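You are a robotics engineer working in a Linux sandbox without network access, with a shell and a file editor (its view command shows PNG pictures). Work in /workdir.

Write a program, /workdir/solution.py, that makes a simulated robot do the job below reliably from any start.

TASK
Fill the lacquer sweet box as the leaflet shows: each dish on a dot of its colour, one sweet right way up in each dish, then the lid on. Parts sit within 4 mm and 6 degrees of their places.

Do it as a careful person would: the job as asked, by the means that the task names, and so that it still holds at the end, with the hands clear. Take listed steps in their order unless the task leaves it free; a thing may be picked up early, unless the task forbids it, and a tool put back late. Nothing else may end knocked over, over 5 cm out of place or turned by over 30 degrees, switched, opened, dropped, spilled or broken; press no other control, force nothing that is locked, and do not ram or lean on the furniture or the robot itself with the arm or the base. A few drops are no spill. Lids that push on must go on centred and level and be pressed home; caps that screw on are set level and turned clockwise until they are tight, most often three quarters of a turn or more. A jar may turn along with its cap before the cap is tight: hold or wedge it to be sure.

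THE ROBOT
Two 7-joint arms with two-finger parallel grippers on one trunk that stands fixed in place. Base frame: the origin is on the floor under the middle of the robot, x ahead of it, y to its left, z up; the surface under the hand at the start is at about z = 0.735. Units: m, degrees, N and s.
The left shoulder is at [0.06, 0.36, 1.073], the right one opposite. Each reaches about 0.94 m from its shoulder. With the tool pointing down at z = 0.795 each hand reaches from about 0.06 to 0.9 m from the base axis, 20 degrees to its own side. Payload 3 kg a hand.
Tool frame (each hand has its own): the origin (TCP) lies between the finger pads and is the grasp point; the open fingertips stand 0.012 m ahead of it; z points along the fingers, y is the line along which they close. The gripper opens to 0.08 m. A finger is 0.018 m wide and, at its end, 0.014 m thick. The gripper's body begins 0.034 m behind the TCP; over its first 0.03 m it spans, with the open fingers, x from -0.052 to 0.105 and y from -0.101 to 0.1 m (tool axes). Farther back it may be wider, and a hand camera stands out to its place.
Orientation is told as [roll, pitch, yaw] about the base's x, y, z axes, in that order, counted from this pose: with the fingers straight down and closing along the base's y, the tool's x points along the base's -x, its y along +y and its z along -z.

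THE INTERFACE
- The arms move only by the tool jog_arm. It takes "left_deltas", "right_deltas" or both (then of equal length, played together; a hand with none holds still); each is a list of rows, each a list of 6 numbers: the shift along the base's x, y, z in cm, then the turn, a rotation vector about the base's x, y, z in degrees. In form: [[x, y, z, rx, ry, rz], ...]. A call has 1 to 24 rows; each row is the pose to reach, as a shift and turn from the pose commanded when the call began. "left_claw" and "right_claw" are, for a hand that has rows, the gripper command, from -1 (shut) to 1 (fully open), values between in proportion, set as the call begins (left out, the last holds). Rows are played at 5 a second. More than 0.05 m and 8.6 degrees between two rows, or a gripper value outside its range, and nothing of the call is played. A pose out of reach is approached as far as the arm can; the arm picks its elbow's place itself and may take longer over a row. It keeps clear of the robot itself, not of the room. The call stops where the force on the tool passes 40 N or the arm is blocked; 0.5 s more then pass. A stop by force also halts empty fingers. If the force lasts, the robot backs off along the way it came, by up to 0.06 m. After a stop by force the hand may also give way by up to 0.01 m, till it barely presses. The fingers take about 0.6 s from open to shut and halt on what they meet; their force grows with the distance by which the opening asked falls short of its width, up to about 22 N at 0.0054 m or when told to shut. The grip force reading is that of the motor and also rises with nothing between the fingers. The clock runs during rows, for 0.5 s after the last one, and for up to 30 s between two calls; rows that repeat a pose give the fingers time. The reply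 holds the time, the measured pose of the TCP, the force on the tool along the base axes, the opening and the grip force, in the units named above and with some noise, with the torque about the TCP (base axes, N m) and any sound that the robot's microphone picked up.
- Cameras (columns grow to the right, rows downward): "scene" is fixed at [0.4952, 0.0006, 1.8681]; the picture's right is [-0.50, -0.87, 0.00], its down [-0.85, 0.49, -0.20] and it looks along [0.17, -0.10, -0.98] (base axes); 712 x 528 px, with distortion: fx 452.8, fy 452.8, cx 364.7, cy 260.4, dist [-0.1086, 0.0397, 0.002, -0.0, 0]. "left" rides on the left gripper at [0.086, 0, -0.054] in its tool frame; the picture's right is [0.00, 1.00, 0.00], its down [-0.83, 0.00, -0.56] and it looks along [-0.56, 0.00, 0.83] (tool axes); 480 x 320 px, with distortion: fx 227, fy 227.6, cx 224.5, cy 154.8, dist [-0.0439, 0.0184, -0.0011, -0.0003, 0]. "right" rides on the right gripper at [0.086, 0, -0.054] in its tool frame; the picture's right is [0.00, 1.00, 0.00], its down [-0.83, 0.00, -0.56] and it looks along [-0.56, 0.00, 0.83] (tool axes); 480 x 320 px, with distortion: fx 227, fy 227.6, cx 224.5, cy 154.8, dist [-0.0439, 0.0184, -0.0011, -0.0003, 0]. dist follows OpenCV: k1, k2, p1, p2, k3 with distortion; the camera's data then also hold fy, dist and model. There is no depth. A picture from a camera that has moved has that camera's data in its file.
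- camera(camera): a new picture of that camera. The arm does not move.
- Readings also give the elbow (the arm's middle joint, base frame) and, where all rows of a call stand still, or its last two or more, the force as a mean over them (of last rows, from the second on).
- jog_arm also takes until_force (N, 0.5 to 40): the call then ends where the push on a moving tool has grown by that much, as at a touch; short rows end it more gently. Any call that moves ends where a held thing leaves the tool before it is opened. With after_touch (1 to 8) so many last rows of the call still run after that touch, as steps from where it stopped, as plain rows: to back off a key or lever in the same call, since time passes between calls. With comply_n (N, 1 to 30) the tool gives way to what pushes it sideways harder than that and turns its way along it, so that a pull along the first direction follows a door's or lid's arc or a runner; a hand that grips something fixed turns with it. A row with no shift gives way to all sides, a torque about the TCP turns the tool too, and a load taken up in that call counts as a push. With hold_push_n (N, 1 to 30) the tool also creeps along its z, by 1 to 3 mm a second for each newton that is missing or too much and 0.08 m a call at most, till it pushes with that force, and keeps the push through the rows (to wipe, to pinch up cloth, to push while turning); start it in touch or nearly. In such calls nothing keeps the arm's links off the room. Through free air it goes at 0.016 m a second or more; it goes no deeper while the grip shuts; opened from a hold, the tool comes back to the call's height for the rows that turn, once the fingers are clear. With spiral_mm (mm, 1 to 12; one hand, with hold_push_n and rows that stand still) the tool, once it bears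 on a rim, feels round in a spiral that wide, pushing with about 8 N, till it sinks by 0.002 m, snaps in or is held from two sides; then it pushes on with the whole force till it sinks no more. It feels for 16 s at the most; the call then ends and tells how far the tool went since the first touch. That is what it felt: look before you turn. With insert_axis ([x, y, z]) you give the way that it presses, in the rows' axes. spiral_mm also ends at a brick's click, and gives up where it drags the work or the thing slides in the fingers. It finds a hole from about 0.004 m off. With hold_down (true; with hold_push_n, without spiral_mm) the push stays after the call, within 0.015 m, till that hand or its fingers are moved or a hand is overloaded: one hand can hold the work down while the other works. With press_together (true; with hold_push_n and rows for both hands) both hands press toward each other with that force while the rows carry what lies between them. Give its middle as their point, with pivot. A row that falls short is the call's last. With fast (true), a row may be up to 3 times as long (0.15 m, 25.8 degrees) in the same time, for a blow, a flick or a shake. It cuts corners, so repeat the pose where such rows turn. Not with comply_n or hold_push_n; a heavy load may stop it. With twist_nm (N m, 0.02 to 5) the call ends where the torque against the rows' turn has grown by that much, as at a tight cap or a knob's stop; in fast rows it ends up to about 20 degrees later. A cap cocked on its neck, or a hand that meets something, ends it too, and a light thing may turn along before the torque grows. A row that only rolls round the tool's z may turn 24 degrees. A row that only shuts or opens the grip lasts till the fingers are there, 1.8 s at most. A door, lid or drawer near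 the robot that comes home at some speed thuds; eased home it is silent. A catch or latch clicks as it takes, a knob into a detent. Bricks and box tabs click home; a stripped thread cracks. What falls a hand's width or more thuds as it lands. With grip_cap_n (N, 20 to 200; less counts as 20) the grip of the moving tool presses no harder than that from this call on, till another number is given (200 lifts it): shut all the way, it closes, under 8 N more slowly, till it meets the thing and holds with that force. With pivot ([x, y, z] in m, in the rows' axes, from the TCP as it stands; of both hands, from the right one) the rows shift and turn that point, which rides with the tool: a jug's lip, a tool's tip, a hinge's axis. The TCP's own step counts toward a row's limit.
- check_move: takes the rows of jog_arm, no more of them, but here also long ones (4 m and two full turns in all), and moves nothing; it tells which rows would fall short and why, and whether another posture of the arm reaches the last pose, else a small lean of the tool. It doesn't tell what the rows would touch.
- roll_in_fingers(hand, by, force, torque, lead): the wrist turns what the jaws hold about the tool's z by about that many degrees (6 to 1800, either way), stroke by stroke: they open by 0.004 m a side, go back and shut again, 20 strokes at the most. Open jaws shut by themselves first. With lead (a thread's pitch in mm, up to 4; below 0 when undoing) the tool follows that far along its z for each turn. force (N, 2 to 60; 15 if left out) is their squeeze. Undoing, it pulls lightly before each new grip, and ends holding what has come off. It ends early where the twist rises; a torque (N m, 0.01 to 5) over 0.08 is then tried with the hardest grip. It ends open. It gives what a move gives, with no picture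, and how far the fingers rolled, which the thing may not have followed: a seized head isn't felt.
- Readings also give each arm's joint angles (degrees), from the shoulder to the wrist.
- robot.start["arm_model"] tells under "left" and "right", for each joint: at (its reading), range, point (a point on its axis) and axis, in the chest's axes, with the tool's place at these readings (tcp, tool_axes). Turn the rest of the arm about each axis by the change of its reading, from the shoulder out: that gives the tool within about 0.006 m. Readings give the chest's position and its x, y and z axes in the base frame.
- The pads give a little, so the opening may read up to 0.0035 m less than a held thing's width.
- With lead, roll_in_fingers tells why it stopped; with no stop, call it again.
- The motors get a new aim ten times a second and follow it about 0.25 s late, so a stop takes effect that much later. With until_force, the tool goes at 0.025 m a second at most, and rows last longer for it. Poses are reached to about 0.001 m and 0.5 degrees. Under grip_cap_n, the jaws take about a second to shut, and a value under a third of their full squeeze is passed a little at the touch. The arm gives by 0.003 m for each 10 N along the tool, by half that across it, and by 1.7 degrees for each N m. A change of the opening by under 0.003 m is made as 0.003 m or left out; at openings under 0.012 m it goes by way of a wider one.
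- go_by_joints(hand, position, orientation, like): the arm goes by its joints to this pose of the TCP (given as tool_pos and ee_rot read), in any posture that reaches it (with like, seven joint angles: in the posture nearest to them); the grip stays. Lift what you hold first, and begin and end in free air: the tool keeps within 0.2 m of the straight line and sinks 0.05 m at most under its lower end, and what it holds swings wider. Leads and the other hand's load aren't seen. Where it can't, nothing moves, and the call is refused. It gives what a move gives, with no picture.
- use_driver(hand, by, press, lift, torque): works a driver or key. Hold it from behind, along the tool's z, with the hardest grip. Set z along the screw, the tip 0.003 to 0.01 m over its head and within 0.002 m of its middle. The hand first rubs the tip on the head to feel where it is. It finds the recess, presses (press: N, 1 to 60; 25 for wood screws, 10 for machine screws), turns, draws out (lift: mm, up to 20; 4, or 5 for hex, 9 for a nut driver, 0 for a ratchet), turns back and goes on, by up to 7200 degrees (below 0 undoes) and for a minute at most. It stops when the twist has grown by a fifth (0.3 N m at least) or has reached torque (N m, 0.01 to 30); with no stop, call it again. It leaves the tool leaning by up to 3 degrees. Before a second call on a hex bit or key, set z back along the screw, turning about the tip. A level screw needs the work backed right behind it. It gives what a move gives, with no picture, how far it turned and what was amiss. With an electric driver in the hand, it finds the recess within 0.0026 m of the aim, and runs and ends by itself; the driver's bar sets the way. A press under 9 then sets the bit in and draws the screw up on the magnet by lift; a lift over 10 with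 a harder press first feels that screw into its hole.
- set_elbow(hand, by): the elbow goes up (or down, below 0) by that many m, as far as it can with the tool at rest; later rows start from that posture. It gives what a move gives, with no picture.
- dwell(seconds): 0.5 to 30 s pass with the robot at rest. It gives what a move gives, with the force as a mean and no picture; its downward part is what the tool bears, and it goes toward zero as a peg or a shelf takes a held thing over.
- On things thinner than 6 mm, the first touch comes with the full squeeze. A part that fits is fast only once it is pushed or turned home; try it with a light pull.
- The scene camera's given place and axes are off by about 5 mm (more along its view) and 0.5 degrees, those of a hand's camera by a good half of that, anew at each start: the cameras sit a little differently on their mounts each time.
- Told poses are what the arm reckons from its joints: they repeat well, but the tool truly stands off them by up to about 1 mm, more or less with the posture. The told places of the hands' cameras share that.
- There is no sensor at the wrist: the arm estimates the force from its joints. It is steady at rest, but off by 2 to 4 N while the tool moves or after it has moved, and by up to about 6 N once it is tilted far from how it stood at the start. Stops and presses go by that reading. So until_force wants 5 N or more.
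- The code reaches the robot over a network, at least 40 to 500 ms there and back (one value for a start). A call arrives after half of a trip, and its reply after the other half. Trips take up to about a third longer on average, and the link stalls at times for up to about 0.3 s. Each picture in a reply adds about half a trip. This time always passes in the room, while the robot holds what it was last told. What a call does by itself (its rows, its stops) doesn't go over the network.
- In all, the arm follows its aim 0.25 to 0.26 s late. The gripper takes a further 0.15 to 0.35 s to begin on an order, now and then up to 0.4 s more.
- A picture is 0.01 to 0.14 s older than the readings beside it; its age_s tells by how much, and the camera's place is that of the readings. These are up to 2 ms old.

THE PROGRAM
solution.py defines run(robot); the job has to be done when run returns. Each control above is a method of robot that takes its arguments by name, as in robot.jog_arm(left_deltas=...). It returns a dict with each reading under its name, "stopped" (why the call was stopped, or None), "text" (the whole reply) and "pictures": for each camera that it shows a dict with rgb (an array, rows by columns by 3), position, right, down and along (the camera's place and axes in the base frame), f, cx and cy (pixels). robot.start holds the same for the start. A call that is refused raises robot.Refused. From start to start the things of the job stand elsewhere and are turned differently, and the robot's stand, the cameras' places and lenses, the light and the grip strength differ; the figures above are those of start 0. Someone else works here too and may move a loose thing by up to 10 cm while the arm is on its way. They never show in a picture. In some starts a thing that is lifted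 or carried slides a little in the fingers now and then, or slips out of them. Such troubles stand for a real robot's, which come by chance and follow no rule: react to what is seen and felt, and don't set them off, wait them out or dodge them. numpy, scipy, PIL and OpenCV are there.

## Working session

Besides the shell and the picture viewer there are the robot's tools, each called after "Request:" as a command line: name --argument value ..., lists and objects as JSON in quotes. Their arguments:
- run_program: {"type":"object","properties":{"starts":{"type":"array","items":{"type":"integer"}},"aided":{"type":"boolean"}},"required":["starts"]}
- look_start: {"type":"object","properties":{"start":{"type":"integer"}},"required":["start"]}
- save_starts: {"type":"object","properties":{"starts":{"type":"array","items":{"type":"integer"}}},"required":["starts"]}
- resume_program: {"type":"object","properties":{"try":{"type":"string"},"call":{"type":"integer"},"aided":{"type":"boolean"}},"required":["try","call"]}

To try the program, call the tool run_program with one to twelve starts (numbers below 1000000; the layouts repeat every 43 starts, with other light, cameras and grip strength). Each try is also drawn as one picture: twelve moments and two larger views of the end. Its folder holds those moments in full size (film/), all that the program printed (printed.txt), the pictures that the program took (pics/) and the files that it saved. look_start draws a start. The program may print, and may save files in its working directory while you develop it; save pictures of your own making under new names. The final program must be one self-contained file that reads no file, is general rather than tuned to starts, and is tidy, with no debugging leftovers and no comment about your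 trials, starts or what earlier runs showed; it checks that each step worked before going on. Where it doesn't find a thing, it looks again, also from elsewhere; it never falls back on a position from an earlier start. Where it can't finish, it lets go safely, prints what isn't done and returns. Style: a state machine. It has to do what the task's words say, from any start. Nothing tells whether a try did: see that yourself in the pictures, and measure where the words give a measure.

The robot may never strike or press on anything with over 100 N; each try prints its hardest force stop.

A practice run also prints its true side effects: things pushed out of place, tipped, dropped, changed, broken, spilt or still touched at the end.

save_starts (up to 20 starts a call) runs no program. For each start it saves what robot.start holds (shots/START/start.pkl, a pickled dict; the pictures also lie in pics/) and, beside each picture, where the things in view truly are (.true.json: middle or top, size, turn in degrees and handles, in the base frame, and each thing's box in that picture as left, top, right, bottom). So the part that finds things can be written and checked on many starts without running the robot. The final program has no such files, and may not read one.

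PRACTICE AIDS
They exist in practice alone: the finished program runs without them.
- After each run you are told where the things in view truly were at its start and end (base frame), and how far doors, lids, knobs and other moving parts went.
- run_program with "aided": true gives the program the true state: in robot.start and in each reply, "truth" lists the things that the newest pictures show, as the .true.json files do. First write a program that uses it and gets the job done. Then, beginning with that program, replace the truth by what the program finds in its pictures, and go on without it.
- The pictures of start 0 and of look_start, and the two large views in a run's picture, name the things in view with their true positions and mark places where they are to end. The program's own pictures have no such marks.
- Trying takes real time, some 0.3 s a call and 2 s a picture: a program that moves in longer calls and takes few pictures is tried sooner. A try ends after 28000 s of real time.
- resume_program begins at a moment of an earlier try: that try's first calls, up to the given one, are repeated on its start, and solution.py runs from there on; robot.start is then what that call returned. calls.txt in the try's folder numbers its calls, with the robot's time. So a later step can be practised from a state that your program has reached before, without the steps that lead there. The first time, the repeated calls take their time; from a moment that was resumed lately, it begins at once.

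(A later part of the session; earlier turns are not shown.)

```bash
cd /workdir; cat src/p4.py
```

```text
# ---------------------------------------------------------------- the job

# The leaflet's order: the dishes by colour, then the sweets, then the lid.
STEPS = ([(colour, [k for k, dot in enumerate(DOTS) if dot[0] == colour]) for colour in DISHES]
         + [(FILLING[colour], [k for k, dot in enumerate(DOTS) if dot[0] == colour])
            for colour in ("pink", "green", "yellow")]
         + [("lid", [0])])
LID_TOP_Z = 0.798
RIB_HEIGHT = 0.007
TOLERANCE = 0.004
TOUCH = 6.5             # newtons that end a guarded move
MOST_SETBACKS = 30


class Job:
    """The state machine. Each state is a method that returns the next state."""

    def __init__(self, robot):
        self.robot = robot
        readings = dict(robot.start)
        self.right, self.left = Arm(robot, "right", readings), Arm(robot, "left", readings)
        self.box = self.board = self.carry = None
        self.held = None        # place and axes of the held part in the tool's frame
        self.loose = []         # the parts that are still to be put in
        self.done = set()       # (kind, slot) of the parts that are in place
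        self.busy = None        # the arm that is over the board
        self.surveys = 0        # since the last step that worked
        self.tried = []         # poses of the tool at which something went wrong since then
        self.setbacks = 0

    def run(self):
        state = self.locate_box
        while state:
            try:
                state = state()
            except self.robot.Refused as refusal:
                state = self.setback(f"a move was refused: {refusal}", self.let_go)

    def setback(self, reason, state, *tried):
        self.setbacks += 1
        self.tried += tried
        print(f"setback: {reason}")
        return state if self.setbacks < MOST_SETBACKS or state == self.let_go else self.finish

    # ------------------------------------------------------------ what is known

    def goal(self, kind, slot):
        """The pose that a part is to have in the box."""
        if kind == "lid":
            return Thing(kind, at_height(self.box.top, LID_TOP_Z), self.box.axes)
        if kind in SWEETS:
            return standing(kind, self.box.to_base(DOTS[slot][1]), support=BOX_FLOOR_Z + DISH_FLOOR)
        return Thing(kind, self.box.to_base(SEATS[slot].top), self.box.axes @ SEATS[slot].axes)

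    def open_steps(self):
        steps = [(kind, [k for k in slots if (kind, k) not in self.done]) for kind, slots in STEPS]
        return [(kind, slots) for kind, slots in steps if slots]

    def filled(self):
        """The slots that hold a dish."""
        return [slot for kind, slot in self.done if kind in DISHES]

    def room(self):
        seated = [self.goal(kind, slot) for kind, slot in self.done if kind in DISHES]
        return Room(self.board, [self.box, *self.loose, *seated], self.tried)

    def use(self, arm):
        """Give one arm the room over the board."""
        other = self.left if arm is self.right else self.right
        if self.busy is not arm:
            other.park()
            self.busy = arm
        return arm

    def track_box(self, view):
        """Bring the box's pose up to date from a picture. False if it doesn't show there."""
        box = max((fit(self.box, [view], LEVEL, reaches, self.filled())
                   for reaches in ((8, 4, 2, 2), (24, 14, 8, 4, 2, 2))), key=lambda box: box.evidence)
        if box.match < 0.53 or box.evidence < 60:
            found = find_box(view, LEVEL if self.right.calibrated else LOOSE, self.filled(), self.box)
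            if not found:
                return False
            box = found[0]
        self.box = box
        return True

    def overview(self, yaw=0.0):
        """A picture of the whole box."""
        arm = self.use(self.right)
        arm.travel(arm.within_reach(Pose(at_height(self.box.top, 0.93), yaw, -15)), 0.08)
        return arm.look()

    # ------------------------------------------------------------ looking

    def locate_box(self):
        views = [] if self.box else [arm.view(self.robot.start["pictures"][arm.name]) for arm in (self.right, self.left)]
        lookouts = [(0.55, -0.2), (0.7, -0.1), (0.55, 0.1), (0.55, -0.5), (0.4, -0.2)]
        arm = self.use(self.right)
        while views or lookouts:
            if not views:
                arm.travel(Pose(at_height(lookouts.pop(0), 1.05), 0, -10), 0.08)
                views.append(arm.look())
            found = find_box(views.pop(0), LOOSE, self.filled(), self.box if self.done else None)
            if found:
                self.box = found[0]
                return self.survey if arm.calibrated else self.calibrate
        print("the box was not found")
        return self.finish

    def calibrate(self):
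        """Find how the right camera sits on its mount, from pictures of the box all round."""
        arm, views = self.right, [self.overview()]
        if not self.track_box(views[0]):
            return self.setback("the box is not where it was", self.locate_box)
        box, mount = self.box, arm.mount
        for yaw, z in ((-70, 0.87), (0, 0.88), (85, 0.85), (160, 0.88)):
            arm.travel(arm.within_reach(Pose(at_height(box.top, z), yaw)))
            views.append(arm.look())
            box, mount = fit(box, views, reaches=(16, 10, 6, 3), mount=mount)
        box, mount = fit(box, views, reaches=(3, 2, 2), mount=mount)
        if min(fit(box, [view], FIXED, (2,)).match for view in views) < 0.5:
            return self.setback("the pictures of the box don't agree", self.calibrate)
        self.box, arm.mount, arm.calibrated = box, mount, True
        return self.survey

    def survey(self):
        """Look over the board and list the parts that lie about; each repeat looks from other places."""
        arm, views = self.use(self.right), []
        shift = 0.05 * heading(120.0 * self.surveys) * (self.surveys > 0)
        self.surveys += 1
        front = [(-0.17, y, -20) for y in (0.36, 0.12, -0.15, -0.42)]
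        for x, y, pitch in front + [(-0.04, y, -12) for y in (-0.36, -0.02, 0.28)]:
            point = at_height(self.box.top + shift + [x, y, 0], 0.97)
            arm.travel(arm.within_reach(Pose(point, 0, pitch)), 0.08)
            views.append(arm.look())
        if not self.track_box(views[5]) and not self.track_box(self.overview()):
            return self.setback("the box is not where it was", self.locate_box)
        self.board = self.board or find_board(views, self.box.top)
        found = []
        for view in views:
            for thing in find_lid(view) + find_dishes(view) + find_sweets(view, self.board):
                steepness = unit(view.eye - thing.top)[2]
                size = 100 if thing.kind == "lid" else 1 if thing.kind in SWEETS else 5
                found.append(replace(thing, evidence=size * thing.evidence * steepness ** 2))
        self.loose = [thing for thing in confirmed(found, 0.0)
                      if self.box.outside(thing.middle) > 0.005 and self.board.outside(thing.middle) < 0.12
                      and self.board.to_own(thing.middle)[0] < BOARD_HALF[0] + 0.03]
        return self.choose

    def sight(self, arm, thing, views):
        """Find a loose part again in the newest picture, also if it was moved."""
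        view = views[-1]
        if thing.kind in SWEETS:
            slack = ROUND if arm.calibrated else ROUND + [0, 0, 0.005, 0, 0, 0]
            same = fit_sweet(thing.kind, mark_of(thing), [view], self.board, slack)
            there = same.match > 0.4 and sweet_kind(same.middle, view) == thing.kind
        else:
            slack = LEVEL if arm.calibrated else UPRIGHT
            same = fit(thing, [view], slack, (10, 6, 3, 2) if arm.calibrated else (20, 12, 6, 3, 2))
            there = same.shown > 0.25 and same.match > (0.35 if apart(same.top, thing.top) < 0.002 else 0.6)
        found = ([same] if there else find_sweets(view, self.board, slack) if thing.kind in SWEETS
                 else find_lid(view) if thing.kind == "lid" else find_dishes(view, [thing.kind], slack))
        others = [other for other in self.loose if other is not thing] + [self.box]
        found = [new for new in found if apart(new.top, thing.top) < 0.13
                 and all(other.outside(new.middle) > 0 for other in others)]
        seen = min(found, key=lambda new: apart(new.top, thing.top), default=None)
        if seen and seen.kind in SWEETS and len(views) > 1 and apart(seen.top, thing.top) < 0.012:
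            return fit_sweet(seen.kind, mark_of(seen), views, self.board, slack)
        return seen

    def check_hand(self, view):
        """The held part as a picture shows it, or None if it doesn't show in the fingers."""
        kind = self.carry.thing.kind
        guess = Thing(kind, view.tcp + view.tool @ self.held[0], view.tool @ self.held[1])
        if kind in SWEETS:
            held = fit(guess, [view], HANGING, (12, 8, 4, 2, 2))
            there = held.match > 0.42 and sweet_kind(held.middle, view) and apart(held.top, guess.top) < 0.006
            return guess if there else None
        held = fit(guess, [view], GRIPPED)
        for reaches in ((6, 4, 2, 2), (24, 16, 10, 6, 3, 2)):
            if held.match < 0.85:
                slid = fit(guess, [view], LOOSE, reaches)
                if slid.match > held.match + 0.15:
                    held = slid
                    self.held = ((held.top - view.tcp) @ view.tool, view.tool.T @ held.axes)
        return held if held.match > 0.35 else None

    def holding(self):
        """Whether the part is in the fingers. The light grip on a sweet is too faint to tell, so that is looked at."""
        arm, grip = self.carry.arm, self.carry.grip
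        if self.carry.thing.kind in SWEETS:
            return self.check_hand(arm.look()) is not None
        return grip.holds[0] < arm.reading("opening") < grip.holds[1]

    def line_up(self):
        """Look at the held part and the box in one picture, and give the pose that puts it in.

        None if the part has left its place in the fingers, or the box its place on the board.
        """
        carry, view = self.carry, self.right.look()
        held = self.check_hand(view) if carry.thing.kind in SWEETS or self.holding() else None
        if held is None or (held.kind != "lid" and not self.track_box(view.without([held]))):
            return None
        goal = self.goal(held.kind, carry.slot)
        return aim(self.right.pose, held, goal) if apart(goal.top, carry.goal.top) < 0.02 else None

    def see_placed(self, kind, slot, view):
        """Whether a picture shows a part in its place."""
        goal = self.goal(kind, slot)
        if kind == "lid":
            seen = fit(goal, [view], LOOSE, (8, 5, 3, 2))
            return (seen.match > 0.4 and seen.tilt < 2 and seen.top[2] < goal.top[2] + TOLERANCE
                    and apart(seen.top, goal.top) < TOLERANCE)
        if kind in DISHES:
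            seen = fit(goal, [view], SEATED, (3, 2), depth=0.003)
            return seen.match > 0.5 and apart(seen.top, goal.top) < TOLERANCE
        seen = fit(goal, [view], ROUND, (16, 8, 5, 3, 2))
        return seen.match > 0.4 and sweet_kind(seen.middle, view) == kind

    # ------------------------------------------------------------ deciding

    def plan_direct(self, thing, slots, room):
        if thing.kind in SWEETS and is_aslant(thing, self.board):
            return None
        grip = grips_for(thing, self.board)[0]
        return cheapest(plan_carry(self.right, room, thing, grip, self.goal(thing.kind, slot), slot) for slot in slots)

    def choose(self):
        """Plan the next step of the leaflet; bring a part nearer first where that is needed."""
        if not self.open_steps():
            return self.finish
        kind, slots = self.open_steps()[0]
        room = self.room()
        things = sorted((t for t in self.loose if t.kind == kind), key=lambda t: apart(t.top, self.box.top))
        arms = [self.right, self.left]
        self.carry = cheapest(self.plan_direct(thing, slots, room) for thing in things)
        for thing in things:
            rest = Room(self.board, [other for other in room.things if other is not thing], self.tried)
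            self.carry = self.carry or plan_relay(arms, room, thing, lambda moved: self.plan_direct(moved, slots, rest))
        for dish in things if kind in DISHES else ():
            self.carry = self.carry or plan_drag(arms, room, dish)
        if self.carry:
            return self.approach
        if self.surveys > 3:
            return self.finish
        return self.setback(f"no {kind} part {'can be taken' if things else 'is in sight'}", self.survey)

    # ------------------------------------------------------------ handling

    def approach(self):
        """Come down over the part, looking again on the way."""
        carry = self.carry
        arm, thing, planned, views = self.use(carry.arm), carry.thing, replace(carry.thing), []
        for height, go in ((0.085, arm.travel), (0.035, arm.move)):
            if not go(carry.pick.shifted(height * UP), carry.grip.approach):
                return self.setback("the hand met something on its way", self.survey)
            views.append(arm.look())
            seen = self.sight(arm, thing, views)
            if seen is None:
                return self.setback(f"the {thing.kind} part is not where it was", self.survey, carry.pick)
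            changed = (seen.kind != planned.kind or apart(seen.top, planned.top) > 0.012
                       or abs(wrap(yaw_of(seen) - yaw_of(planned))) > 10
                       or (len(views) > 1 and abs(seen.tilt - planned.tilt) > 15))
            if not arm.calibrated and not changed:
                seen.top[2] = thing.top[2]
            thing.kind, thing.top, thing.axes = seen.kind, seen.top, seen.axes
            if changed:
                return self.setback(f"the {thing.kind} part lies otherwise than thought", self.choose)
        return self.grasp

    def grasp(self):
        carry = self.carry
        arm, thing, grip, pick = carry.arm, carry.thing, carry.grip, carry.pick
        arm.move(pick.shifted(0.025 * UP), touch=TOUCH)
        arm.move(pick, step=0.004, touch=TOUCH)
        if arm.pose.point[2] > pick.point[2] + 0.003:
            arm.rise(TRAVEL_Z)
            return self.setback(f"the fingers met something at the {thing.kind} part", self.choose, pick)
        if grip is HOOK:
            return self.drag
        arm.grip(grip.closed)
        pose = arm.pose
        self.held = ((thing.top - at_height(pick.point, pose.point[2])) @ pick.axes, pick.axes.T @ thing.axes)
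        self.loose.remove(thing)
        if not ((thing.kind in SWEETS or self.holding()) and arm.rise(TRAVEL_Z) and self.holding()):
            return self.setback(f"the {thing.kind} part is not in the fingers", self.let_go, pick)
        if carry.slot is None:
            return self.set_down
        return self.drop_sweet if thing.kind in SWEETS else self.put_lid if thing.kind == "lid" else self.seat_dish

    def release(self):
        arm, grip = self.carry.arm, self.carry.grip
        arm.grip(min(grip.approach, RELEASE_OPENING))
        self.held = None
        arm.rise(TRAVEL_Z)

    def drag(self):
        """Draw the dish along the board; the next approach tells where it came to stand."""
        carry = self.carry
        way = unit(carry.place.point - carry.pick.point)
        carry.arm.move(carry.place.shifted(HOOK_PLAY * way), step=0.005, touch=TOUCH)
        carry.arm.move(carry.arm.pose.shifted(-HOOK_PLAY / 2 * way), step=0.005)
        carry.arm.rise(TRAVEL_Z)
        carry.thing.top = carry.goal.top
        return self.choose

    def set_down(self):
        """Put a part down on the board, to be taken afresh."""
        carry = self.carry
        if not (carry.arm.travel(carry.place.shifted(0.02 * UP)) and self.holding()):
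            return self.setback(f"the {carry.thing.kind} part left the fingers", self.let_go)
        carry.arm.move(carry.place.shifted(0.001 * UP), step=0.003, touch=TOUCH)
        self.release()
        self.loose.append(standing(carry.goal.kind, carry.goal.top, yaw_of(carry.goal)))
        return self.choose

    def seat_dish(self):
        """Lower the dish between the ribs by sight; where it rests on one, feel for the way in."""
        arm, seated = self.right, self.carry.place
        for attempt in range(5):
            seated = arm.travel(seated.shifted(0.053 * UP)) and self.line_up()
            if not seated:
                return self.setback("the dish and the box don't show together", self.let_go, self.carry.place)
            arm.move(seated.shifted(0.048 * UP))
            for height, step in ((0.016, 0.006), (0.009, 0.002), (0.001, 0.0013)):
                if not arm.move(seated.shifted(height * UP), step=step, touch=TOUCH):
                    break
            if abs(arm.pose.point[2] - seated.point[2] - RIB_HEIGHT) < RIB_HEIGHT / 2 and self.holding():
                arm.wiggle(0.0024, 0.0018)
                arm.move(arm.pose.at(seated.point[2] + 0.001), step=0.0013, touch=TOUCH)
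            if arm.pose.point[2] - seated.point[2] < RIB_HEIGHT / 2:
                self.release()
                return self.inspect
        return self.setback("the dish does not go down", self.let_go, seated)

    def drop_sweet(self):
        """Let the sweet down into its dish from just over the rim."""
        arm = self.right
        pose = arm.travel(self.carry.place.shifted(0.038 * UP)) and self.line_up()
        if not pose:
            return self.setback("the sweet and the box don't show together", self.let_go, self.carry.place)
        lowest = over_rim(pose)
        arm.move(pose.shifted(-0.005 * UP))
        for height, step in ((0.008, 0.006), (0.0, 0.003)):
            if not arm.move(lowest.shifted(height * UP), step=step, touch=TOUCH):
                break
        if arm.pose.point[2] > lowest.point[2] + 0.004:
            return self.setback("the sweet does not go down", self.let_go, pose)
        self.release()
        return self.inspect

    def put_lid(self):
        arm = self.right
        seated = arm.travel(self.carry.place.shifted(0.033 * UP)) and self.line_up()
        if not seated:
            return self.setback("the lid does not show in the hand", self.let_go)
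        arm.move(seated.shifted(0.028 * UP))
        arm.move(seated.shifted(0.016 * UP), step=0.004, touch=TOUCH)
        arm.move(seated.shifted(-0.003 * UP), step=0.002, touch=10)
        if arm.pose.point[2] > seated.point[2] + 0.003:
            return self.setback("the lid does not go down", self.let_go)
        self.release()
        return self.inspect

    def inspect(self):
        """Check from above that the new part is in its place, and that the others still are."""
        new = (self.carry.thing.kind, self.carry.slot)
        self.done.add(new)
        doubtful = {new} if new[0] == "lid" else set(self.done)
        for yaw in (0, 60, -60, 120):
            view = self.overview(yaw)
            if new[0] == "lid" or self.track_box(view):
                doubtful = {part for part in doubtful if not self.see_placed(*part, view)}
            if not doubtful:
                self.surveys, self.tried = 0, []
                return self.choose
        self.done -= doubtful
        return self.setback(f"not in place: {sorted(doubtful)}", self.survey)

    def let_go(self):
        """Empty the hand; a part that it still holds goes back to where it was taken."""
        if self.held is not None:
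            arm, pick = self.carry.arm, self.carry.pick
            if self.holding():
                arm.travel(pick.shifted(0.02 * UP))
                arm.move(pick.shifted(0.001 * UP), step=0.003, touch=TOUCH)
            self.release()
        return self.survey if self.setbacks < MOST_SETBACKS else self.finish

    def finish(self):
        for arm in (self.left, self.right):
            arm.park()
        for kind, slots in self.open_steps():
            print(f"not done: {len(slots)} x {kind}")
        return None


def run(robot):
    Job(robot).run()
```

```bash
cd /workdir; cat src/p2.py
```

```text
# ---------------------------------------------------------------- pictures

# A picture is split into three planes: tint (green against magenta, blind to
# wood, white and black), warmth (red against blue, blind to shade) and light.
TINT, WARMTH, LIGHT = np.eye(3)
ANY_CONTRAST = np.zeros(3)
COLOUR = {"yellow": TINT, "green": TINT, "pink": -TINT, "box": -TINT, "lid": -TINT}


class View:
    """A hand camera's picture with the pose of the tool that carried it."""

    def __init__(self, picture, tcp, tool, opening, mount):
        rgb = np.asarray(picture["rgb"], np.float32)
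        red, green, blue = rgb[..., 0], rgb[..., 1], rgb[..., 2]
        total = red + green + blue
        self.planes = np.dstack([green - 0.55 * red - 0.45 * blue,
                                 200 * (red - blue) / (total + 30), total / 10])
        self.focus = np.array([picture["f"], picture.get("fy", picture["f"])])
        self.centre = np.array([picture["cx"], picture["cy"]])
        self.distortion = picture.get("dist", [0.0] * 5)[:4]
        self.tcp, self.tool = tcp, tool
        self.set_mount(*mount)
        self.clear = np.ones(total.shape, np.float32)
        for side in (-1, 1):
            pad = product((-0.012, 0.012), (-0.003, 0.018), (-0.012, 0.016))
            shank = [*product((-0.012, 0.012), (-0.003, 0.018), (-0.006,)),
                     *product((-0.016, 0.016), (0.012, 0.055), (-0.045,))]
            for block in (list(pad), shank):
                self.hide(tcp + ((np.array(block) + [0, opening / 2, 0]) * [1, side, 1]) @ tool.T)

    def set_mount(self, place, axes):
        self.eye, self.axes = self.tcp + self.tool @ place, self.tool @ axes

    def project(self, points):
        q = (points - self.eye) @ self.axes
        xy = np.clip(q[..., :2] / np.maximum(q[..., 2:], 1e-3), -2.5, 2.5)
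        x, y = xy[..., 0], xy[..., 1]
        k1, k2, p1, p2 = self.distortion
        r = x * x + y * y
        gain = 1 + k1 * r + k2 * r * r
        bent = np.stack([x * gain + 2 * p1 * x * y + p2 * (r + 2 * x * x),
                         y * gain + 2 * p2 * x * y + p1 * (r + 2 * y * y)], -1)
        return bent * self.focus + self.centre

    def hide(self, points):
        """Leave out the part of the picture that lies behind these points' hull."""
        cv2.fillConvexPoly(self.clear, cv2.convexHull(self.project(points).astype(np.int32)), 0)

    def without(self, things):
        """This picture, less what these things cover."""
        view = copy(self)
        view.clear = self.clear.copy()
        for thing in things:
            view.hide(thing.hull())
        return view

    def read(self, pixels):
        """The planes at a grid of pixels, and whether each pixel is in plain view."""
        u, v = np.moveaxis(pixels.astype(np.float32), -1, 0)
        return (cv2.remap(self.planes, u, v, cv2.INTER_LINEAR),
                cv2.remap(self.clear, u, v, cv2.INTER_LINEAR) > 0.99)

    def find_edges(self, points, along, outward, colour, reach):
        """Look across each outline point for the step in colour that belongs to it."""
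        pixels = self.project(points)
        tangent = unit(self.project(points + 2e-4 * along) - pixels)
        normal = tangent[:, ::-1] * [1, -1]
        normal *= np.sign(((self.project(points + 2e-4 * outward) - pixels) * normal).sum(1))[:, None]
        offsets = np.arange(-reach - 2, reach + 2.1, 0.5)
        lines = pixels[:, None] + offsets[:, None] * normal[:, None]
        profile, clear = self.read(lines)
        for side in (-1, 1):
            profile += self.read(lines + side * tangent[:, None])[0]
        steps = (profile[:, :-2] - profile[:, 2:]) / 3
        strength = np.where(colour.any(1)[:, None], (steps * colour[:, None]).sum(2),
                            np.linalg.norm(steps, axis=2))
        strength = cv2.GaussianBlur(strength, (7, 1), 1.0)
        offsets = offsets[1:-1]
        nearness = 1 - 0.3 * (offsets / (reach + 1)) ** 2
        best = np.argmax((strength * nearness)[:, 2:-2], 1) + 2
        before, peak, after = (strength[np.arange(len(best)), best + k] for k in (-1, 0, 1))
        shift = offsets[best] + 0.25 * (before - after) / np.minimum(before - 2 * peak + after, -1e-6)
        clear = clear.all(1)
        found = clear & (peak > 2.0) & (peak >= before) & (peak >= after)
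        return pixels + shift[:, None] * normal, normal, found, clear


# An outline is an array of rows: point, direction along the edge, direction out
# of the coloured side, and the colour of that side.

def line(start, end, outward, colour, spacing):
    count = max(4, int(np.linalg.norm(end - start) / spacing))
    points = start + np.linspace(0.08, 0.92, count)[:, None] * (end - start)
    return np.hstack([points, np.tile([*unit(end - start), *outward, *colour], (count, 1))])


def circle(middle, radius, colour, count=20):
    angles = np.arange(count) * 360 / count
    return np.hstack([middle + radius * heading(angles), heading(angles + 90), heading(angles),
                      np.tile(colour, (count, 1))])


def walls_outline(kind, eye):
    shape, colour, height = SHAPE[kind], COLOUR[kind], HEIGHT[kind]
    spacing = 0.002 if kind in DISHES else 0.004
    rim, inner = shape.corners(), shape.corners(shape.wall)
    foot = shape.corners(TAPER[kind], -height)
    slope = (shape.normals @ eye - shape.distances) / max(eye[2], 0.01)
    hidden = slope < TAPER[kind] / height + 0.02
    rows = []
    for k, normal in enumerate(shape.normals):
        j = (k + 1) % len(rim)
        if shape.wall:
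            rows.append(line(inner[k], inner[j], -normal, colour, spacing))
        if hidden[k]:
            rows.append(line(rim[k], rim[j], normal, colour, spacing))
        elif slope[k] > 0.3 and kind != "box":
            rows.append(line(foot[k], foot[j], normal, colour, spacing))
            for corner, other, neighbour in ((k, j, k - 1), (j, k, j)):
                if hidden[neighbour]:
                    rows.append(line(foot[corner], rim[corner], unit(rim[corner] - rim[other]),
                                     colour, spacing))
    return rows


def across(sight, count):
    """A ring of unit vectors square to a line of sight."""
    toward = unit(sight)
    first = unit(np.cross(toward, [1.0, 0.01, 0.0]))
    return heading(np.arange(count) * 360 / count) @ [first, np.cross(toward, first), toward]


def sweet_outline(kind, eye):
    radius, half = RADIUS[kind], HEIGHT[kind] / 2
    sight = eye + half * UP
    toward, round_about = unit(sight), across(sight, 48)
    outward = unit(round_about + toward * radius / np.linalg.norm(sight))
    rounding = np.where(outward[:, 2:] > 0, *ROUNDING[kind])
    points = ((radius - rounding) * unit(outward * [1, 1, 0]) + rounding * outward
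              + ((half - rounding) * np.sign(outward[:, 2:]) - half) * UP)
    colour = ANY_CONTRAST if kind == "pastry" else WARMTH - 0.5 * TINT
    rows = [np.hstack([points, np.cross(toward, round_about), outward, np.tile(colour, (48, 1))])]
    if kind == "pastry":
        rows.append(circle(0.0006 * UP, 0.0046, -TINT, 32))
    return rows


def contents_outline(eye, filled):
    """The box's dots, or in the filled slots the dishes' rims, as far as an eye sees them."""
    rows = []
    for slot, (seat, (colour, place)) in enumerate(zip(SEATS, DOTS)):
        if slot in filled:
            shape = SHAPE[colour]
            corners = seat.to_base(shape.corners(shape.wall))
            rows += [line(corners[k], corners[(k + 1) % len(corners)], -seat.axes @ normal, COLOUR[colour], 0.004)
                     for k, normal in enumerate(shape.normals)]
        else:
            rows.append(circle(place - DOT_DEPTH * UP, DOT_RADIUS, COLOUR[colour]))
    rows = np.vstack(rows)
    points = rows[:, :3]
    rays = (eye - points) / (eye - points)[:, 2:]
    seen = SHAPE["box"].outside(points - rays * points[:, 2:]) < -SHAPE["box"].wall
    for slot in filled:
        seen &= (points[:, 2] > -DOT_DEPTH) | (SEATS[slot].outside(points + rays * (DOT_DEPTH - SEAT_DEPTH)) > 0)
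    return rows[seen]


def outline(kind, eye, filled=()):
    """The edges that a thing shows to an eye, in the thing's own frame."""
    if kind in SWEETS:
        return np.vstack(sweet_outline(kind, eye))
    if kind == "board":
        corners = SHAPE[kind].corners()
        return np.vstack([line(corners[k], corners[(k + 1) % 4], normal, WARMTH, 0.01)
                          for k, normal in enumerate(SHAPE[kind].normals)])
    rows = walls_outline(kind, eye)
    if kind == "lid":
        rows += [circle(np.zeros(3), 0.0968, TINT, 72), circle(np.zeros(3), 0.0948, -TINT, 72)]
        rows += [circle(0.062 * heading(angle), 0.0043, TINT, 10) for angle in SIX]
    if kind == "box":
        rows.append(contents_outline(eye, filled))
    return np.vstack(rows)


# How far a fit may move a pose: x, y, z, and the turns about them in radians.
LEVEL = np.array([0.05, 0.05, 0.0, 0.0, 0.0, 0.5])
LOOSE = np.array([0.05, 0.05, 0.01, 0.15, 0.15, 0.5])
UPRIGHT = np.array([0.05, 0.05, 0.005, 0.0, 0.0, 0.5])
ROUND = np.array([0.05, 0.05, 0.0003, 0.0, 0.0, 0.0])
SEATED = np.array([0.001, 0.001, 0.0, 0.0, 0.0, 0.02])
GRIPPED = np.array([0.003, 0.003, 0.0003, 0.0, 0.0, 0.05])
HANGING = np.array([0.002, 0.002, 0.004, 0.0, 0.0, 0.0])
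FIXED = np.zeros(6)
MOUNT = np.array([0.005, 0.005, 0.005, 0.01, 0.01, 0.01])
BLUR = 0.3      # pixels by which blur may widen all coloured areas


def fit(thing, views, slack=LEVEL, reaches=(6, 4, 2, 2), filled=(), mount=None, depth=1.0):
    """Fit a thing's outline, down to a depth under its top, to pictures.

    With a mount, fit the camera's mount too and return both.
    """
    slack = np.r_[slack, np.zeros(6) if mount is None else MOUNT, BLUR]
    free = np.flatnonzero(slack)

    def posed(x):
        new_mount = mount and (mount[0] + x[6:9], turned(x[9:12]) @ mount[1])
        for view in views if mount else ():
            view.set_mount(*new_mount)
        return Thing(thing.kind, thing.top + x[:3], turned(x[3:6]) @ thing.axes), new_mount

    def misses(x):
        guess = posed(x)[0]
        return np.concatenate([((view.project(guess.to_base(points)) - edge) * normal).sum(1)
                               for view, points, edge, normal in pairs]) + x[12]

    x = np.zeros(13)
    for reach in reaches:
        guess, pairs, in_view, total = posed(x)[0], [], 0, 0
        for view in views:
            rows = outline(thing.kind, guess.to_own(view.eye), filled)
            rows = rows[rows[:, 2] > -depth]
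            edge, normal, found, clear = view.find_edges(
                guess.to_base(rows[:, :3]), rows[:, 3:6] @ guess.axes.T,
                rows[:, 6:9] @ guess.axes.T, rows[:, 9:], reach)
            pairs.append((view, rows[found, :3], edge[found], normal[found]))
            in_view, total = in_view + clear.sum(), total + len(rows)
        for _ in range(4):
            miss = misses(x)
            slopes = np.stack([(misses(x + 1e-6 * np.eye(13)[k]) - miss) / 1e-6 for k in free], 1)
            weighted = slopes.T / (1 + (miss / max(0.5, reach / 3)) ** 2)
            prior = slack[free] ** -2.0
            x[free] -= np.linalg.solve(weighted @ slopes + np.diag(prior), weighted @ miss + prior * x[free])
    miss = misses(x)
    result, new_mount = posed(x)
    result.match = float((np.abs(miss) < (1.6 if thing.kind in SWEETS else 1.0)).sum() / max(in_view, 1))
    result.shown = in_view / total
    result.evidence = result.match * in_view
    return (result, new_mount) if mount else result


# ---------------------------------------------------------------- finding things

class Plan:
    """Pictures laid onto a level plane, as a map of square cells."""

    def __init__(self, views, middle, half, z, cell):
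        self.cell = cell
        x, y = (middle[k] + np.arange(-half[k], half[k], cell) for k in (0, 1))
        self.points = np.stack([*np.meshgrid(x, y, indexing="ij"), np.full((len(x), len(y)), z)], -1)
        self.planes = np.zeros(self.points.shape, np.float32)
        self.clear = np.zeros(self.points.shape[:2], bool)
        for view in views:
            planes, clear = view.read(view.project(self.points))
            self.planes[clear] = planes[clear]
            self.clear |= clear
        self.tint, self.warmth, self.light = np.moveaxis(self.planes, -1, 0)

    def stencil(self, half):
        """Offsets of the cells of a square stencil from its middle."""
        steps = np.arange(-int(half / self.cell), int(half / self.cell) + 1) * self.cell
        return np.stack([*np.meshgrid(steps, steps, indexing="ij"), np.zeros((len(steps),) * 2)], -1)

    def contrast(self, values, plus, minus):
        """Mean of the values under one mask less their mean under another, at each cell."""
        kernel = (plus / plus.sum() - minus / minus.sum()).astype(np.float32)
        return cv2.filter2D((values * self.clear).astype(np.float32), -1, kernel,
                            borderType=cv2.BORDER_CONSTANT)

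    def peaks(self, score, least, spacing, most):
        score = score.copy()
        for _ in range(most):
            cell = np.unravel_index(np.argmax(score), score.shape)
            if score[cell] < least:
                return
            yield cell
            score[np.linalg.norm(self.points - self.points[cell], axis=-1) < spacing] = -np.inf

    def match_shape(self, kind, values, plus, minus, yaws, least, most):
        """Poses where the values are high in one band round the outline and low in another."""
        shape = SHAPE[kind]
        size = np.linalg.norm(shape.corners(), axis=1).max()
        offsets = self.stencil(size + max(minus[1], 0) + self.cell)
        scores = []
        for yaw in yaws:
            beyond = shape.outside(offsets @ about("z", yaw))
            scores.append(self.contrast(values, *((beyond >= low) & (beyond <= high)
                                                  for low, high in (plus, minus))))
        scores = np.array(scores)
        return [Thing(kind, self.points[cell], about("z", yaws[scores[:, cell[0], cell[1]].argmax()]))
                for cell in self.peaks(scores.max(0), least, 0.7 * size, most)]


def confirmed(things, least):
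    """The things that their pictures bear out, best first, one to a place."""
    kept = []
    for thing in sorted(things, key=lambda t: -t.evidence):
        if (thing.match > least and thing.shown > 0.45
                and all(other.outside(thing.middle) > 0.008 for other in kept)):
            kept.append(thing)
    return kept


def search_plan(view, z, cell):
    """A plan of the part of a level plane that a picture shows best."""
    ahead = view.axes[:, 2] * (z - view.eye[2]) / min(view.axes[2, 2], -0.3)
    half = np.clip(1.1 * np.linalg.norm(ahead), 0.18, 0.45)
    return Plan([view], view.eye + ahead, (half, half), z, cell)


def find_box(view, slack, filled, former=None):
    """The box by its red rim; its former pose, or else its dots, tell which way round it is."""
    plan = search_plan(view, BOARD_Z + HEIGHT["box"], 0.003)
    guesses = plan.match_shape("box", np.clip(-plan.tint / 30, 0, 1), (-0.005, 0.0), (-0.02, -0.01),
                               np.arange(-30, 30, 4.0), 0.2, 2)
    fits = []
    for guess in guesses:
        rim = fit(guess, [view], reaches=(8, 5, 3), depth=0.003)
        yaws = (wrap(rim.yaw, 60, former.yaw),) if former else (rim.yaw, rim.yaw + 60)
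        fits += [fit(standing("box", rim.top, yaw), [view], slack, filled=filled) for yaw in yaws]
    return [standing("box", box.top, box.yaw) for box in confirmed(fits, 0.4)[:1]]


def find_lid(view, support=BOARD_Z):
    plan = search_plan(view, support + HEIGHT["lid"], 0.004)
    guesses = plan.match_shape("lid", np.clip(-plan.tint / 25, 0, 1), (-0.04, 0.0), (0.008, 0.02),
                               np.arange(-30, 30, 5.0), 0.35, 2)
    return confirmed([fit(guess, [view], reaches=(12, 8, 4, 2, 2)) for guess in guesses], 0.38)[:1]


def find_board(views, near):
    plan = Plan(views, near, (0.45, 0.75), BOARD_Z, 0.01)
    guess = plan.match_shape("board", np.clip(plan.warmth / 20, 0, 1), (-0.03, 0.0), (0.005, 0.03),
                             np.arange(-30, 31, 2.0), -np.inf, 1)[0]
    return fit(guess, views, reaches=(14, 8, 4, 3))


def find_dishes(view, kinds=DISHES, slack=LEVEL, support=BOARD_Z):
    plan = search_plan(view, support + HEIGHT["pink"], 0.002)
    guesses = []
    for kind in kinds:
        values = np.clip(plan.planes @ COLOUR[kind] / 16, -0.3, 1)
        guesses += plan.match_shape(kind, values, (-0.003, 0.0), (-0.011, -0.006),
                                    np.arange(0, SYMMETRY[kind], 6.0), 0.15, 6)
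    fits = [fit(guess, [view], slack) for guess in guesses]
    return confirmed([dish for dish in fits if dish.shown > 0.65], 0.55)


def sweet_kind(middle, view):
    """Tell by its colours which sweet, if any, lies at this place."""
    points = middle + np.sqrt(np.linspace(0.01, 1, 16))[:, None, None] * 0.016 * across(view.eye - middle, 32)
    planes, clear = view.read(view.project(points))
    if clear.mean() < 0.8:
        return None
    tint, warmth, light = planes[clear].T
    hue = tint / (light + 3)
    if 6 < np.median(warmth) < 36 and -0.1 < np.median(hue) < 0.35 and np.percentile(hue, 2) < -0.3:
        return "pastry"
    if np.median(warmth) > 42 and -0.8 < np.median(hue) < -0.1:
        calyx = (np.percentile(hue, 95) - np.median(hue)
                 - np.percentile(warmth, 5) / np.percentile(warmth, 70))
        return "persimmon" if calyx > -0.62 else "mooncake"
    return None


def resting_poses(kind, point, board):
    """How a sweet may lie near a point: on the board, aslant on its edge, or on the table."""
    shape = SHAPE["board"]
    beyond = shape.normals @ board.to_own(point) - shape.distances
    overhang, outward = beyond.max(), board.axes @ shape.normals[beyond.argmax()]
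    poses = []
    if overhang < 0.012:
        poses.append(standing(kind, point))
    if -0.004 < overhang < 0.03:
        axes = turned(np.cross(UP, outward) * np.arctan2(0.007, np.clip(overhang, 0.009, 0.019)))
        middle = at_height(point, TABLE_Z + 0.007 + HEIGHT[kind] / 2)
        poses.append(Thing(kind, middle + axes[:, 2] * HEIGHT[kind] / 2, axes))
    if overhang > 0.012:
        poses.append(standing(kind, point, support=TABLE_Z))
    return poses


def mark_of(sweet):
    """The point that a sweet is found by: a pastry's red dot, or else its middle."""
    return sweet.top if sweet.kind == "pastry" else sweet.middle


def fit_sweet(kind, point, views, board, slack=ROUND):
    """The sweet whose mark shows at this point in the last picture."""
    fits, eye = [], views[-1].eye
    for pose in resting_poses(kind, point, board):
        mark = mark_of(pose)
        pose.top += eye + (point - eye) * (mark[2] - eye[2]) / (point[2] - eye[2]) - mark
        fits.append(fit(pose, views, slack, (10, 6, 3, 2)))

    def merit(sweet):
        overhang = board.outside(sweet.middle)
        low, high = ((0.003, 0.022) if sweet.tilt > 5 else
                     (-1.0, 0.003) if sweet.top[2] - HEIGHT[kind] > TABLE_Z + 0.006 else (0.017, 1.0))
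        return sweet.match - 50 * max(low - overhang, overhang - high, 0.0)

    return max(fits, key=merit)


def find_sweets(view, board, slack=ROUND):
    plan = search_plan(view, BOARD_Z + 0.012, 0.002)
    radius = np.linalg.norm(plan.stencil(0.038), axis=-1)
    hue = plan.tint / (plan.light + 3)
    orange = np.clip((plan.warmth - 12 * hue - 42) / 12, 0, 1) * (hue > -0.9) * (hue < 0.1)
    score = plan.contrast(orange, radius < 0.02, (radius > 0.03) & (radius < 0.038))
    marks = [("persimmon", plan.points[cell]) for cell in plan.peaks(score, 0.25, 0.035, 12)]
    plan = search_plan(view, BOARD_Z + HEIGHT["pastry"], 0.0015)
    radius = np.linalg.norm(plan.stencil(0.015), axis=-1)
    ring = (radius > 0.009) & (radius < 0.015)
    red = np.clip(-plan.tint / (plan.light + 3), 0, 1)
    score = plan.contrast(red, radius < 0.004, ring)
    score -= 4 * cv2.filter2D(red, -1, ring.astype(np.float32) / ring.sum())
    marks += [("pastry", plan.points[cell]) for cell in plan.peaks(score, 0.3, 0.035, 8)]
    found = []
    for guess, point in marks:
        if apart(point, view.eye) > 1.25 * (view.eye[2] - point[2]):
            continue
        sweet = fit_sweet(guess, point, [view], board, slack)
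        kind = sweet_kind(sweet.middle, view)
        if kind == "mooncake" and guess == "persimmon":
            found.append(fit_sweet(kind, sweet.middle, [view], board, slack))
        elif kind == guess:
            found.append(sweet)
    return confirmed(found, 0.45)
```

```bash
cd /workdir; cat dev/shim.py; cat dev/endcheck.py; cat dev/tp.py; cat /tmp/ed1.py; python dev/endcheck.py '022_*'
```

```text
# ======== dev shim
import sys as _sys, pickle as _pickle, time as _time, traceback as _tb
_KIND={'pink fan dish':'pink','green fan dish':'green','yellow six-sided dish':'yellow','mooncake':'mooncake','white pastry':'pastry','dried persimmon':'persimmon','lacquer lid':'lid','lacquer sweet box':'box','sweet box board':'board'}
_S={'truth':None,'n':0,'short':[]}
def _desc(t):
    if t is None: return 'None'
    s=f'{t.kind} {np.round(t.top,4).tolist()} yaw {t.yaw:.1f} tilt {t.tilt:.1f} m {t.match:.2f} sh {t.shown:.2f}'
    T=_S['truth']
    if T:
        T=T['things'] if isinstance(T,dict) else T
        c=[q for q in T if _KIND.get(q['name'])==t.kind and 'centre' in q]
        if c:
            q=min(c,key=lambda q:apart(q['centre'],t.middle))
            s+=f" | true {q['centre']} yaw {q.get('yaw')} tilt {q.get('tilt')} err {np.round(1000*(t.middle-np.array(q['centre'])),1).tolist()}"
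    return s
def _hook():
    def state(name):
        f=getattr(Job,name)
        def g(self,*a,**k):
            t0=_time.process_time(); print(f'== {name} (call {_S["n"]})'); r=f(self,*a,**k)
            if name=='choose' and self.carry:
                c=self.carry; print(f'   plan {c.arm.name} {c.grip.name} {_desc(c.thing)} -> slot {c.slot} {np.round(c.goal.top,3).tolist()} pick {np.round(c.pick.angles,0).tolist()} place {np.round(c.place.angles,0).tolist()} cost {c.cost:.0f} cpu {_time.process_time()-t0:.1f}')
            if name=='survey':
                for t in self.loose: print('   loose',_desc(t))
                if self.board: print('   board',_desc(self.board))
            if name in('calibrate','locate_box') and self.box: print('   box',_desc(self.box),'mount',np.round(self.right.mount[0]*1000,1).tolist())
            return r
        setattr(Job,name,g)
    for n in [n for n,f in vars(Job).items() if callable(f) and n in _STATES]: state(n)
    def report(name):
        f=getattr(Job,name)
        def g(self,*a,**k):
            r=f(self,*a,**k)
            if name=='track_box': print('   track_box',r,_desc(self.box))
            elif isinstance(r,Thing) or r is None: print('  ',name,_desc(r))
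            else: print('  ',name,r)
            return r
        setattr(Job,name,g)
    for n in _REPORTS:
        if hasattr(Job,n): report(n)
    sb=Job.setback
    def setback(self,reason,*a,**k):
        _S['short'].append(f'{_S["n"]}:{reason}'); return sb(self,reason,*a,**k)
    Job.setback=setback
_STATES='drag locate_box calibrate survey choose approach grasp set_down seat_dish drop_sweet put_lid inspect let_go finish review nudge put_back audit'.split()
_REPORTS='sight check_hand track_box'.split()
_run=run
def run(robot):
    log=[]; real=_sys.stdout; _sys.stdout=open('out.txt','w'); _hook()
    def strip(r):
        e={k:v for k,v in r.items() if k!='pictures'}
        e['pictures']={n:{k:v for k,v in p.items() if k!='rgb'} for n,p in (r.get('pictures') or {}).items()}
        return e
    _S['truth']=robot.start.get('truth')
    class P:
        Refused=robot.Refused; start=robot.start
        def __getattr__(s,name):
            def f(**kw):
                _S['n']+=1
                try: r=getattr(robot,name)(**kw)
                except robot.Refused as e:
                    log.append(dict(call=name,kw=kw,refused=str(e))); print(f'{_S["n"]} {name} REFUSED {e}'); raise
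                log.append(dict(call=name,kw=kw,reply=strip(r)))
                if name=='camera':
                    _S['truth']=r.get('truth'); print(f'{_S["n"]} camera {kw["camera"]}')
                else:
                    h='left' if 'left_deltas' in kw or kw.get('hand')=='left' else 'right'
                    print(f'{_S["n"]} t={r.get("clock")} {h[0]} {r.get(h+"_tool_pos")} {r.get(h+"_ee_rot")} F{r.get(h+"_ft_force")} o={r.get(h+"_opening")} g={r.get(h+"_finger_force")}'+(f' STOP {r["stopped"][:90]}' if r.get('stopped') else '')+(' SOUND '+str(r.get('sound')) if r.get('sound') else ''))
                    _S['clock']=r.get('clock')
                return r
            return f
    err=''
    try: _run(P())
    except Exception: err=_tb.format_exc(); print(err)
    _sys.stdout.close(); _sys.stdout=real
    _pickle.dump(dict(start=strip(robot.start),log=log),open('log.pkl','wb'))
    print(f'calls {_S["n"]} clock {_S.get("clock")} cpu {_time.process_time():.0f}', '; '.join(_S['short'])[:600], [l.strip() for l in open('out.txt') if l.startswith('not done')], err[-400:])
from rl import *
KIND={'pink fan dish':'pink','green fan dish':'green','yellow six-sided dish':'yellow','mooncake':'mooncake','white pastry':'pastry','dried persimmon':'persimmon','lacquer lid':'lid','lacquer sweet box':'box'}
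for d in sorted(sum((glob.glob('/workdir/runs/'+a) for a in sys.argv[1:]),[])):
    L=loadrun(d); best=None
    for i,e in enumerate(L['log']):
        T=e.get('reply',{}).get('truth') if e['call']=='camera' else None
        if not T: continue
        b=[t for t in T if t['name']=='lacquer sweet box']
        if not b: continue
        b=b[0]; I=[t for t in T if t['name'] in KIND and KIND[t['name']] not in('box','lid') and np.hypot(*(np.array(t['centre'][:2])-b['centre'][:2]))<0.09 and t['centre'][2]<0.776]
        if best is None or len(I)>=len(best[2]): best=(i+1,b,I)
    if not best: continue
    n,b,I=best; out=[]
    for t in I:
        v=(np.array(t['centre'][:2])-b['centre'][:2])*1000; a=np.degrees(np.arctan2(v[1],v[0]))-(b['yaw']+90); k=round(a/60); r=np.hypot(*v); q=np.radians(a-60*k)
        out.append(f"{KIND[t['name']][:3]}({r*np.cos(q):.0f},{r*np.sin(q):.0f}"+(f",t{t['tilt']}" if t['tilt'] else '')+')')
    print(os.path.basename(d),n,len(I),' '.join(sorted(out)))
import sys,os,time; os.environ['OMP_NUM_THREADS']='1'; os.environ['OPENBLAS_NUM_THREADS']='1'; sys.path.insert(0,'/workdir/dev')
import pickle
from lay import layout
exec(''.join(open(f'/workdir/src/p{i}.py').read() for i in (1,2,3,4)))
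KIND={'pink fan dish':'pink','green fan dish':'green','yellow six-sided dish':'yellow','mooncake':'mooncake','white pastry':'pastry','dried persimmon':'persimmon','lacquer lid':'lid'}
class R: pass
def setup(s):
    b,T=layout(s); r=R(); r.start=pickle.load(open(f'/workdir/shots/{s}/start.pkl','rb')); j=Job(r)
    if b is None: b=np.array({24:[0.74,-0.18],27:[0.74,-0.13],40:[0.74,-0.13]}[s])
    j.board=standing('board',b,0,TABLE_Z); j.box=standing('box',b+[0.058,0])
    for t in T:
        k=KIND.get(t['name'])
        if not k: continue
        c=np.array(t['centre'])
        if k in SWEETS:
            P=resting_poses(k,c,j.board); th=min(P,key=lambda p:abs(p.middle[2]-c[2])+abs(p.tilt-t['tilt'])*1e-3)
        else: th=standing(k,c,t['yaw']+270)
        j.loose.append(th)
    return j
def play(j,s):
    out=[]; t0=time.time(); worst=0
    while j.open_steps():
        t1=time.time(); j.surveys=9; st=j.choose(); worst=max(worst,time.time()-t1); c=j.carry
        if c is None:
            k,sl=j.open_steps()[0]; out.append(f'!!{k}{sl}'+str([t.top[:2].round(2).tolist() for t in j.loose if t.kind==k])); [j.done.add((k,q)) for q in sl]; continue
        j.loose.remove(c.thing); l=f'({c.place.pitch:.0f},{c.place.roll:.0f})' if abs(c.place.pitch)+abs(c.place.roll)>0.1 else ''
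        if c.slot is None: j.loose.append(standing(c.goal.kind,c.goal.top,yaw_of(c.goal))); out.append(f'{c.arm.name[0].upper()}{l}'+('hook%s'%c.goal.top[:2].round(2) if c.grip is HOOK else '')+'>')
        else: j.done.add((c.thing.kind,c.slot)); out.append(f'{c.thing.kind[:2]}{c.slot}{l}'+(f'[{c.cost:.0f}]' if c.cost-lean_cost(c.place.pitch,c.place.roll)>9 else '')+' ')
    print(s,j.box.top[:2].round(2),f'{time.time()-t0:.0f}s/{worst:.0f}',''.join(out),flush=True)
if __name__=='__main__':
    for s in eval(sys.argv[1]): play(setup(s),s)
def sub(f,a,b,n=1):
    p='/workdir/src/'+f; s=open(p).read()
    assert s.count(a)>=1,(f,a); 
    if n: assert s.count(a)==n,(f,a,s.count(a))
    open(p,'w').write(s.replace(a,b))
022_start10 166 3 pin(65,-1) pin(65,1) yel(0,0)
022_start14 297 6 gre(64,0) gre(65,1) pin(64,-0) pin(65,1) pin(65,1) yel(0,0)
022_start2 360 14 gre(65,0) gre(65,2) gre(66,-0) moo(68,-0) moo(68,-1) moo(69,1) pas(68,0) pas(68,1) pas(69,0) per(1,-0) pin(64,1) pin(65,-1) pin(65,1) yel(0,0)
022_start25 355 14 gre(65,1) gre(65,1) gre(65,1) moo(68,-0) moo(68,0) moo(71,1) pas(67,0) pas(68,-1) pas(69,1) per(1,-0) pin(64,-0) pin(64,0) pin(64,0) yel(0,0)
022_start27 183 3 pin(64,-0) pin(64,1) yel(0,0)
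022_start3 1064 3 pin(64,-0) pin(64,0) yel(0,0)
022_start33 440 14 gre(64,0) gre(65,1) gre(66,0) moo(68,-0) moo(68,-1) moo(68,1) pas(67,-0) pas(67,1) pas(68,-0) per(0,0) pin(64,0) pin(64,0) pin(64,0) yel(0,0)
022_start35 430 14 gre(64,-0) gre(64,-1) gre(64,0) moo(67,-0) moo(68,-1) moo(69,0) pas(67,0) pas(68,-1) pas(68,-1) per(0,0) pin(64,-0) pin(64,-0) pin(64,0) yel(0,0)
022_start4 424 14 gre(64,0) gre(64,1) gre(65,-1) moo(66,-1) moo(67,0) moo(68,-0) pas(67,0) pas(68,0) pas(68,1) per(0,0) pin(64,-0) pin(64,0) pin(65,1) yel(0,0)
022_start42 413 14 gre(64,0) gre(65,0) gre(65,1) moo(68,1) moo(69,-1) moo(69,-1) pas(67,-0) pas(68,0) pas(68,1) per(1,-1) pin(64,0) pin(64,1) pin(65,1) yel(1,0)
022_start5 418 14 gre(64,-0) gre(64,0) gre(65,0) moo(68,-1) moo(68,0) moo(68,0) pas(67,0) pas(69,0) pas(70,0) per(0,0) pin(64,0) pin(65,-1) pin(65,1) yel(0,0)
022_start6 495 14 gre(64,-1) gre(65,1) gre(65,1) moo(65,-1) moo(69,-1) moo(69,0) pas(67,-1) pas(67,0) pas(69,-0) per(1,-0) pin(64,-0) pin(64,-0) pin(65,1) yel(0,0)
```

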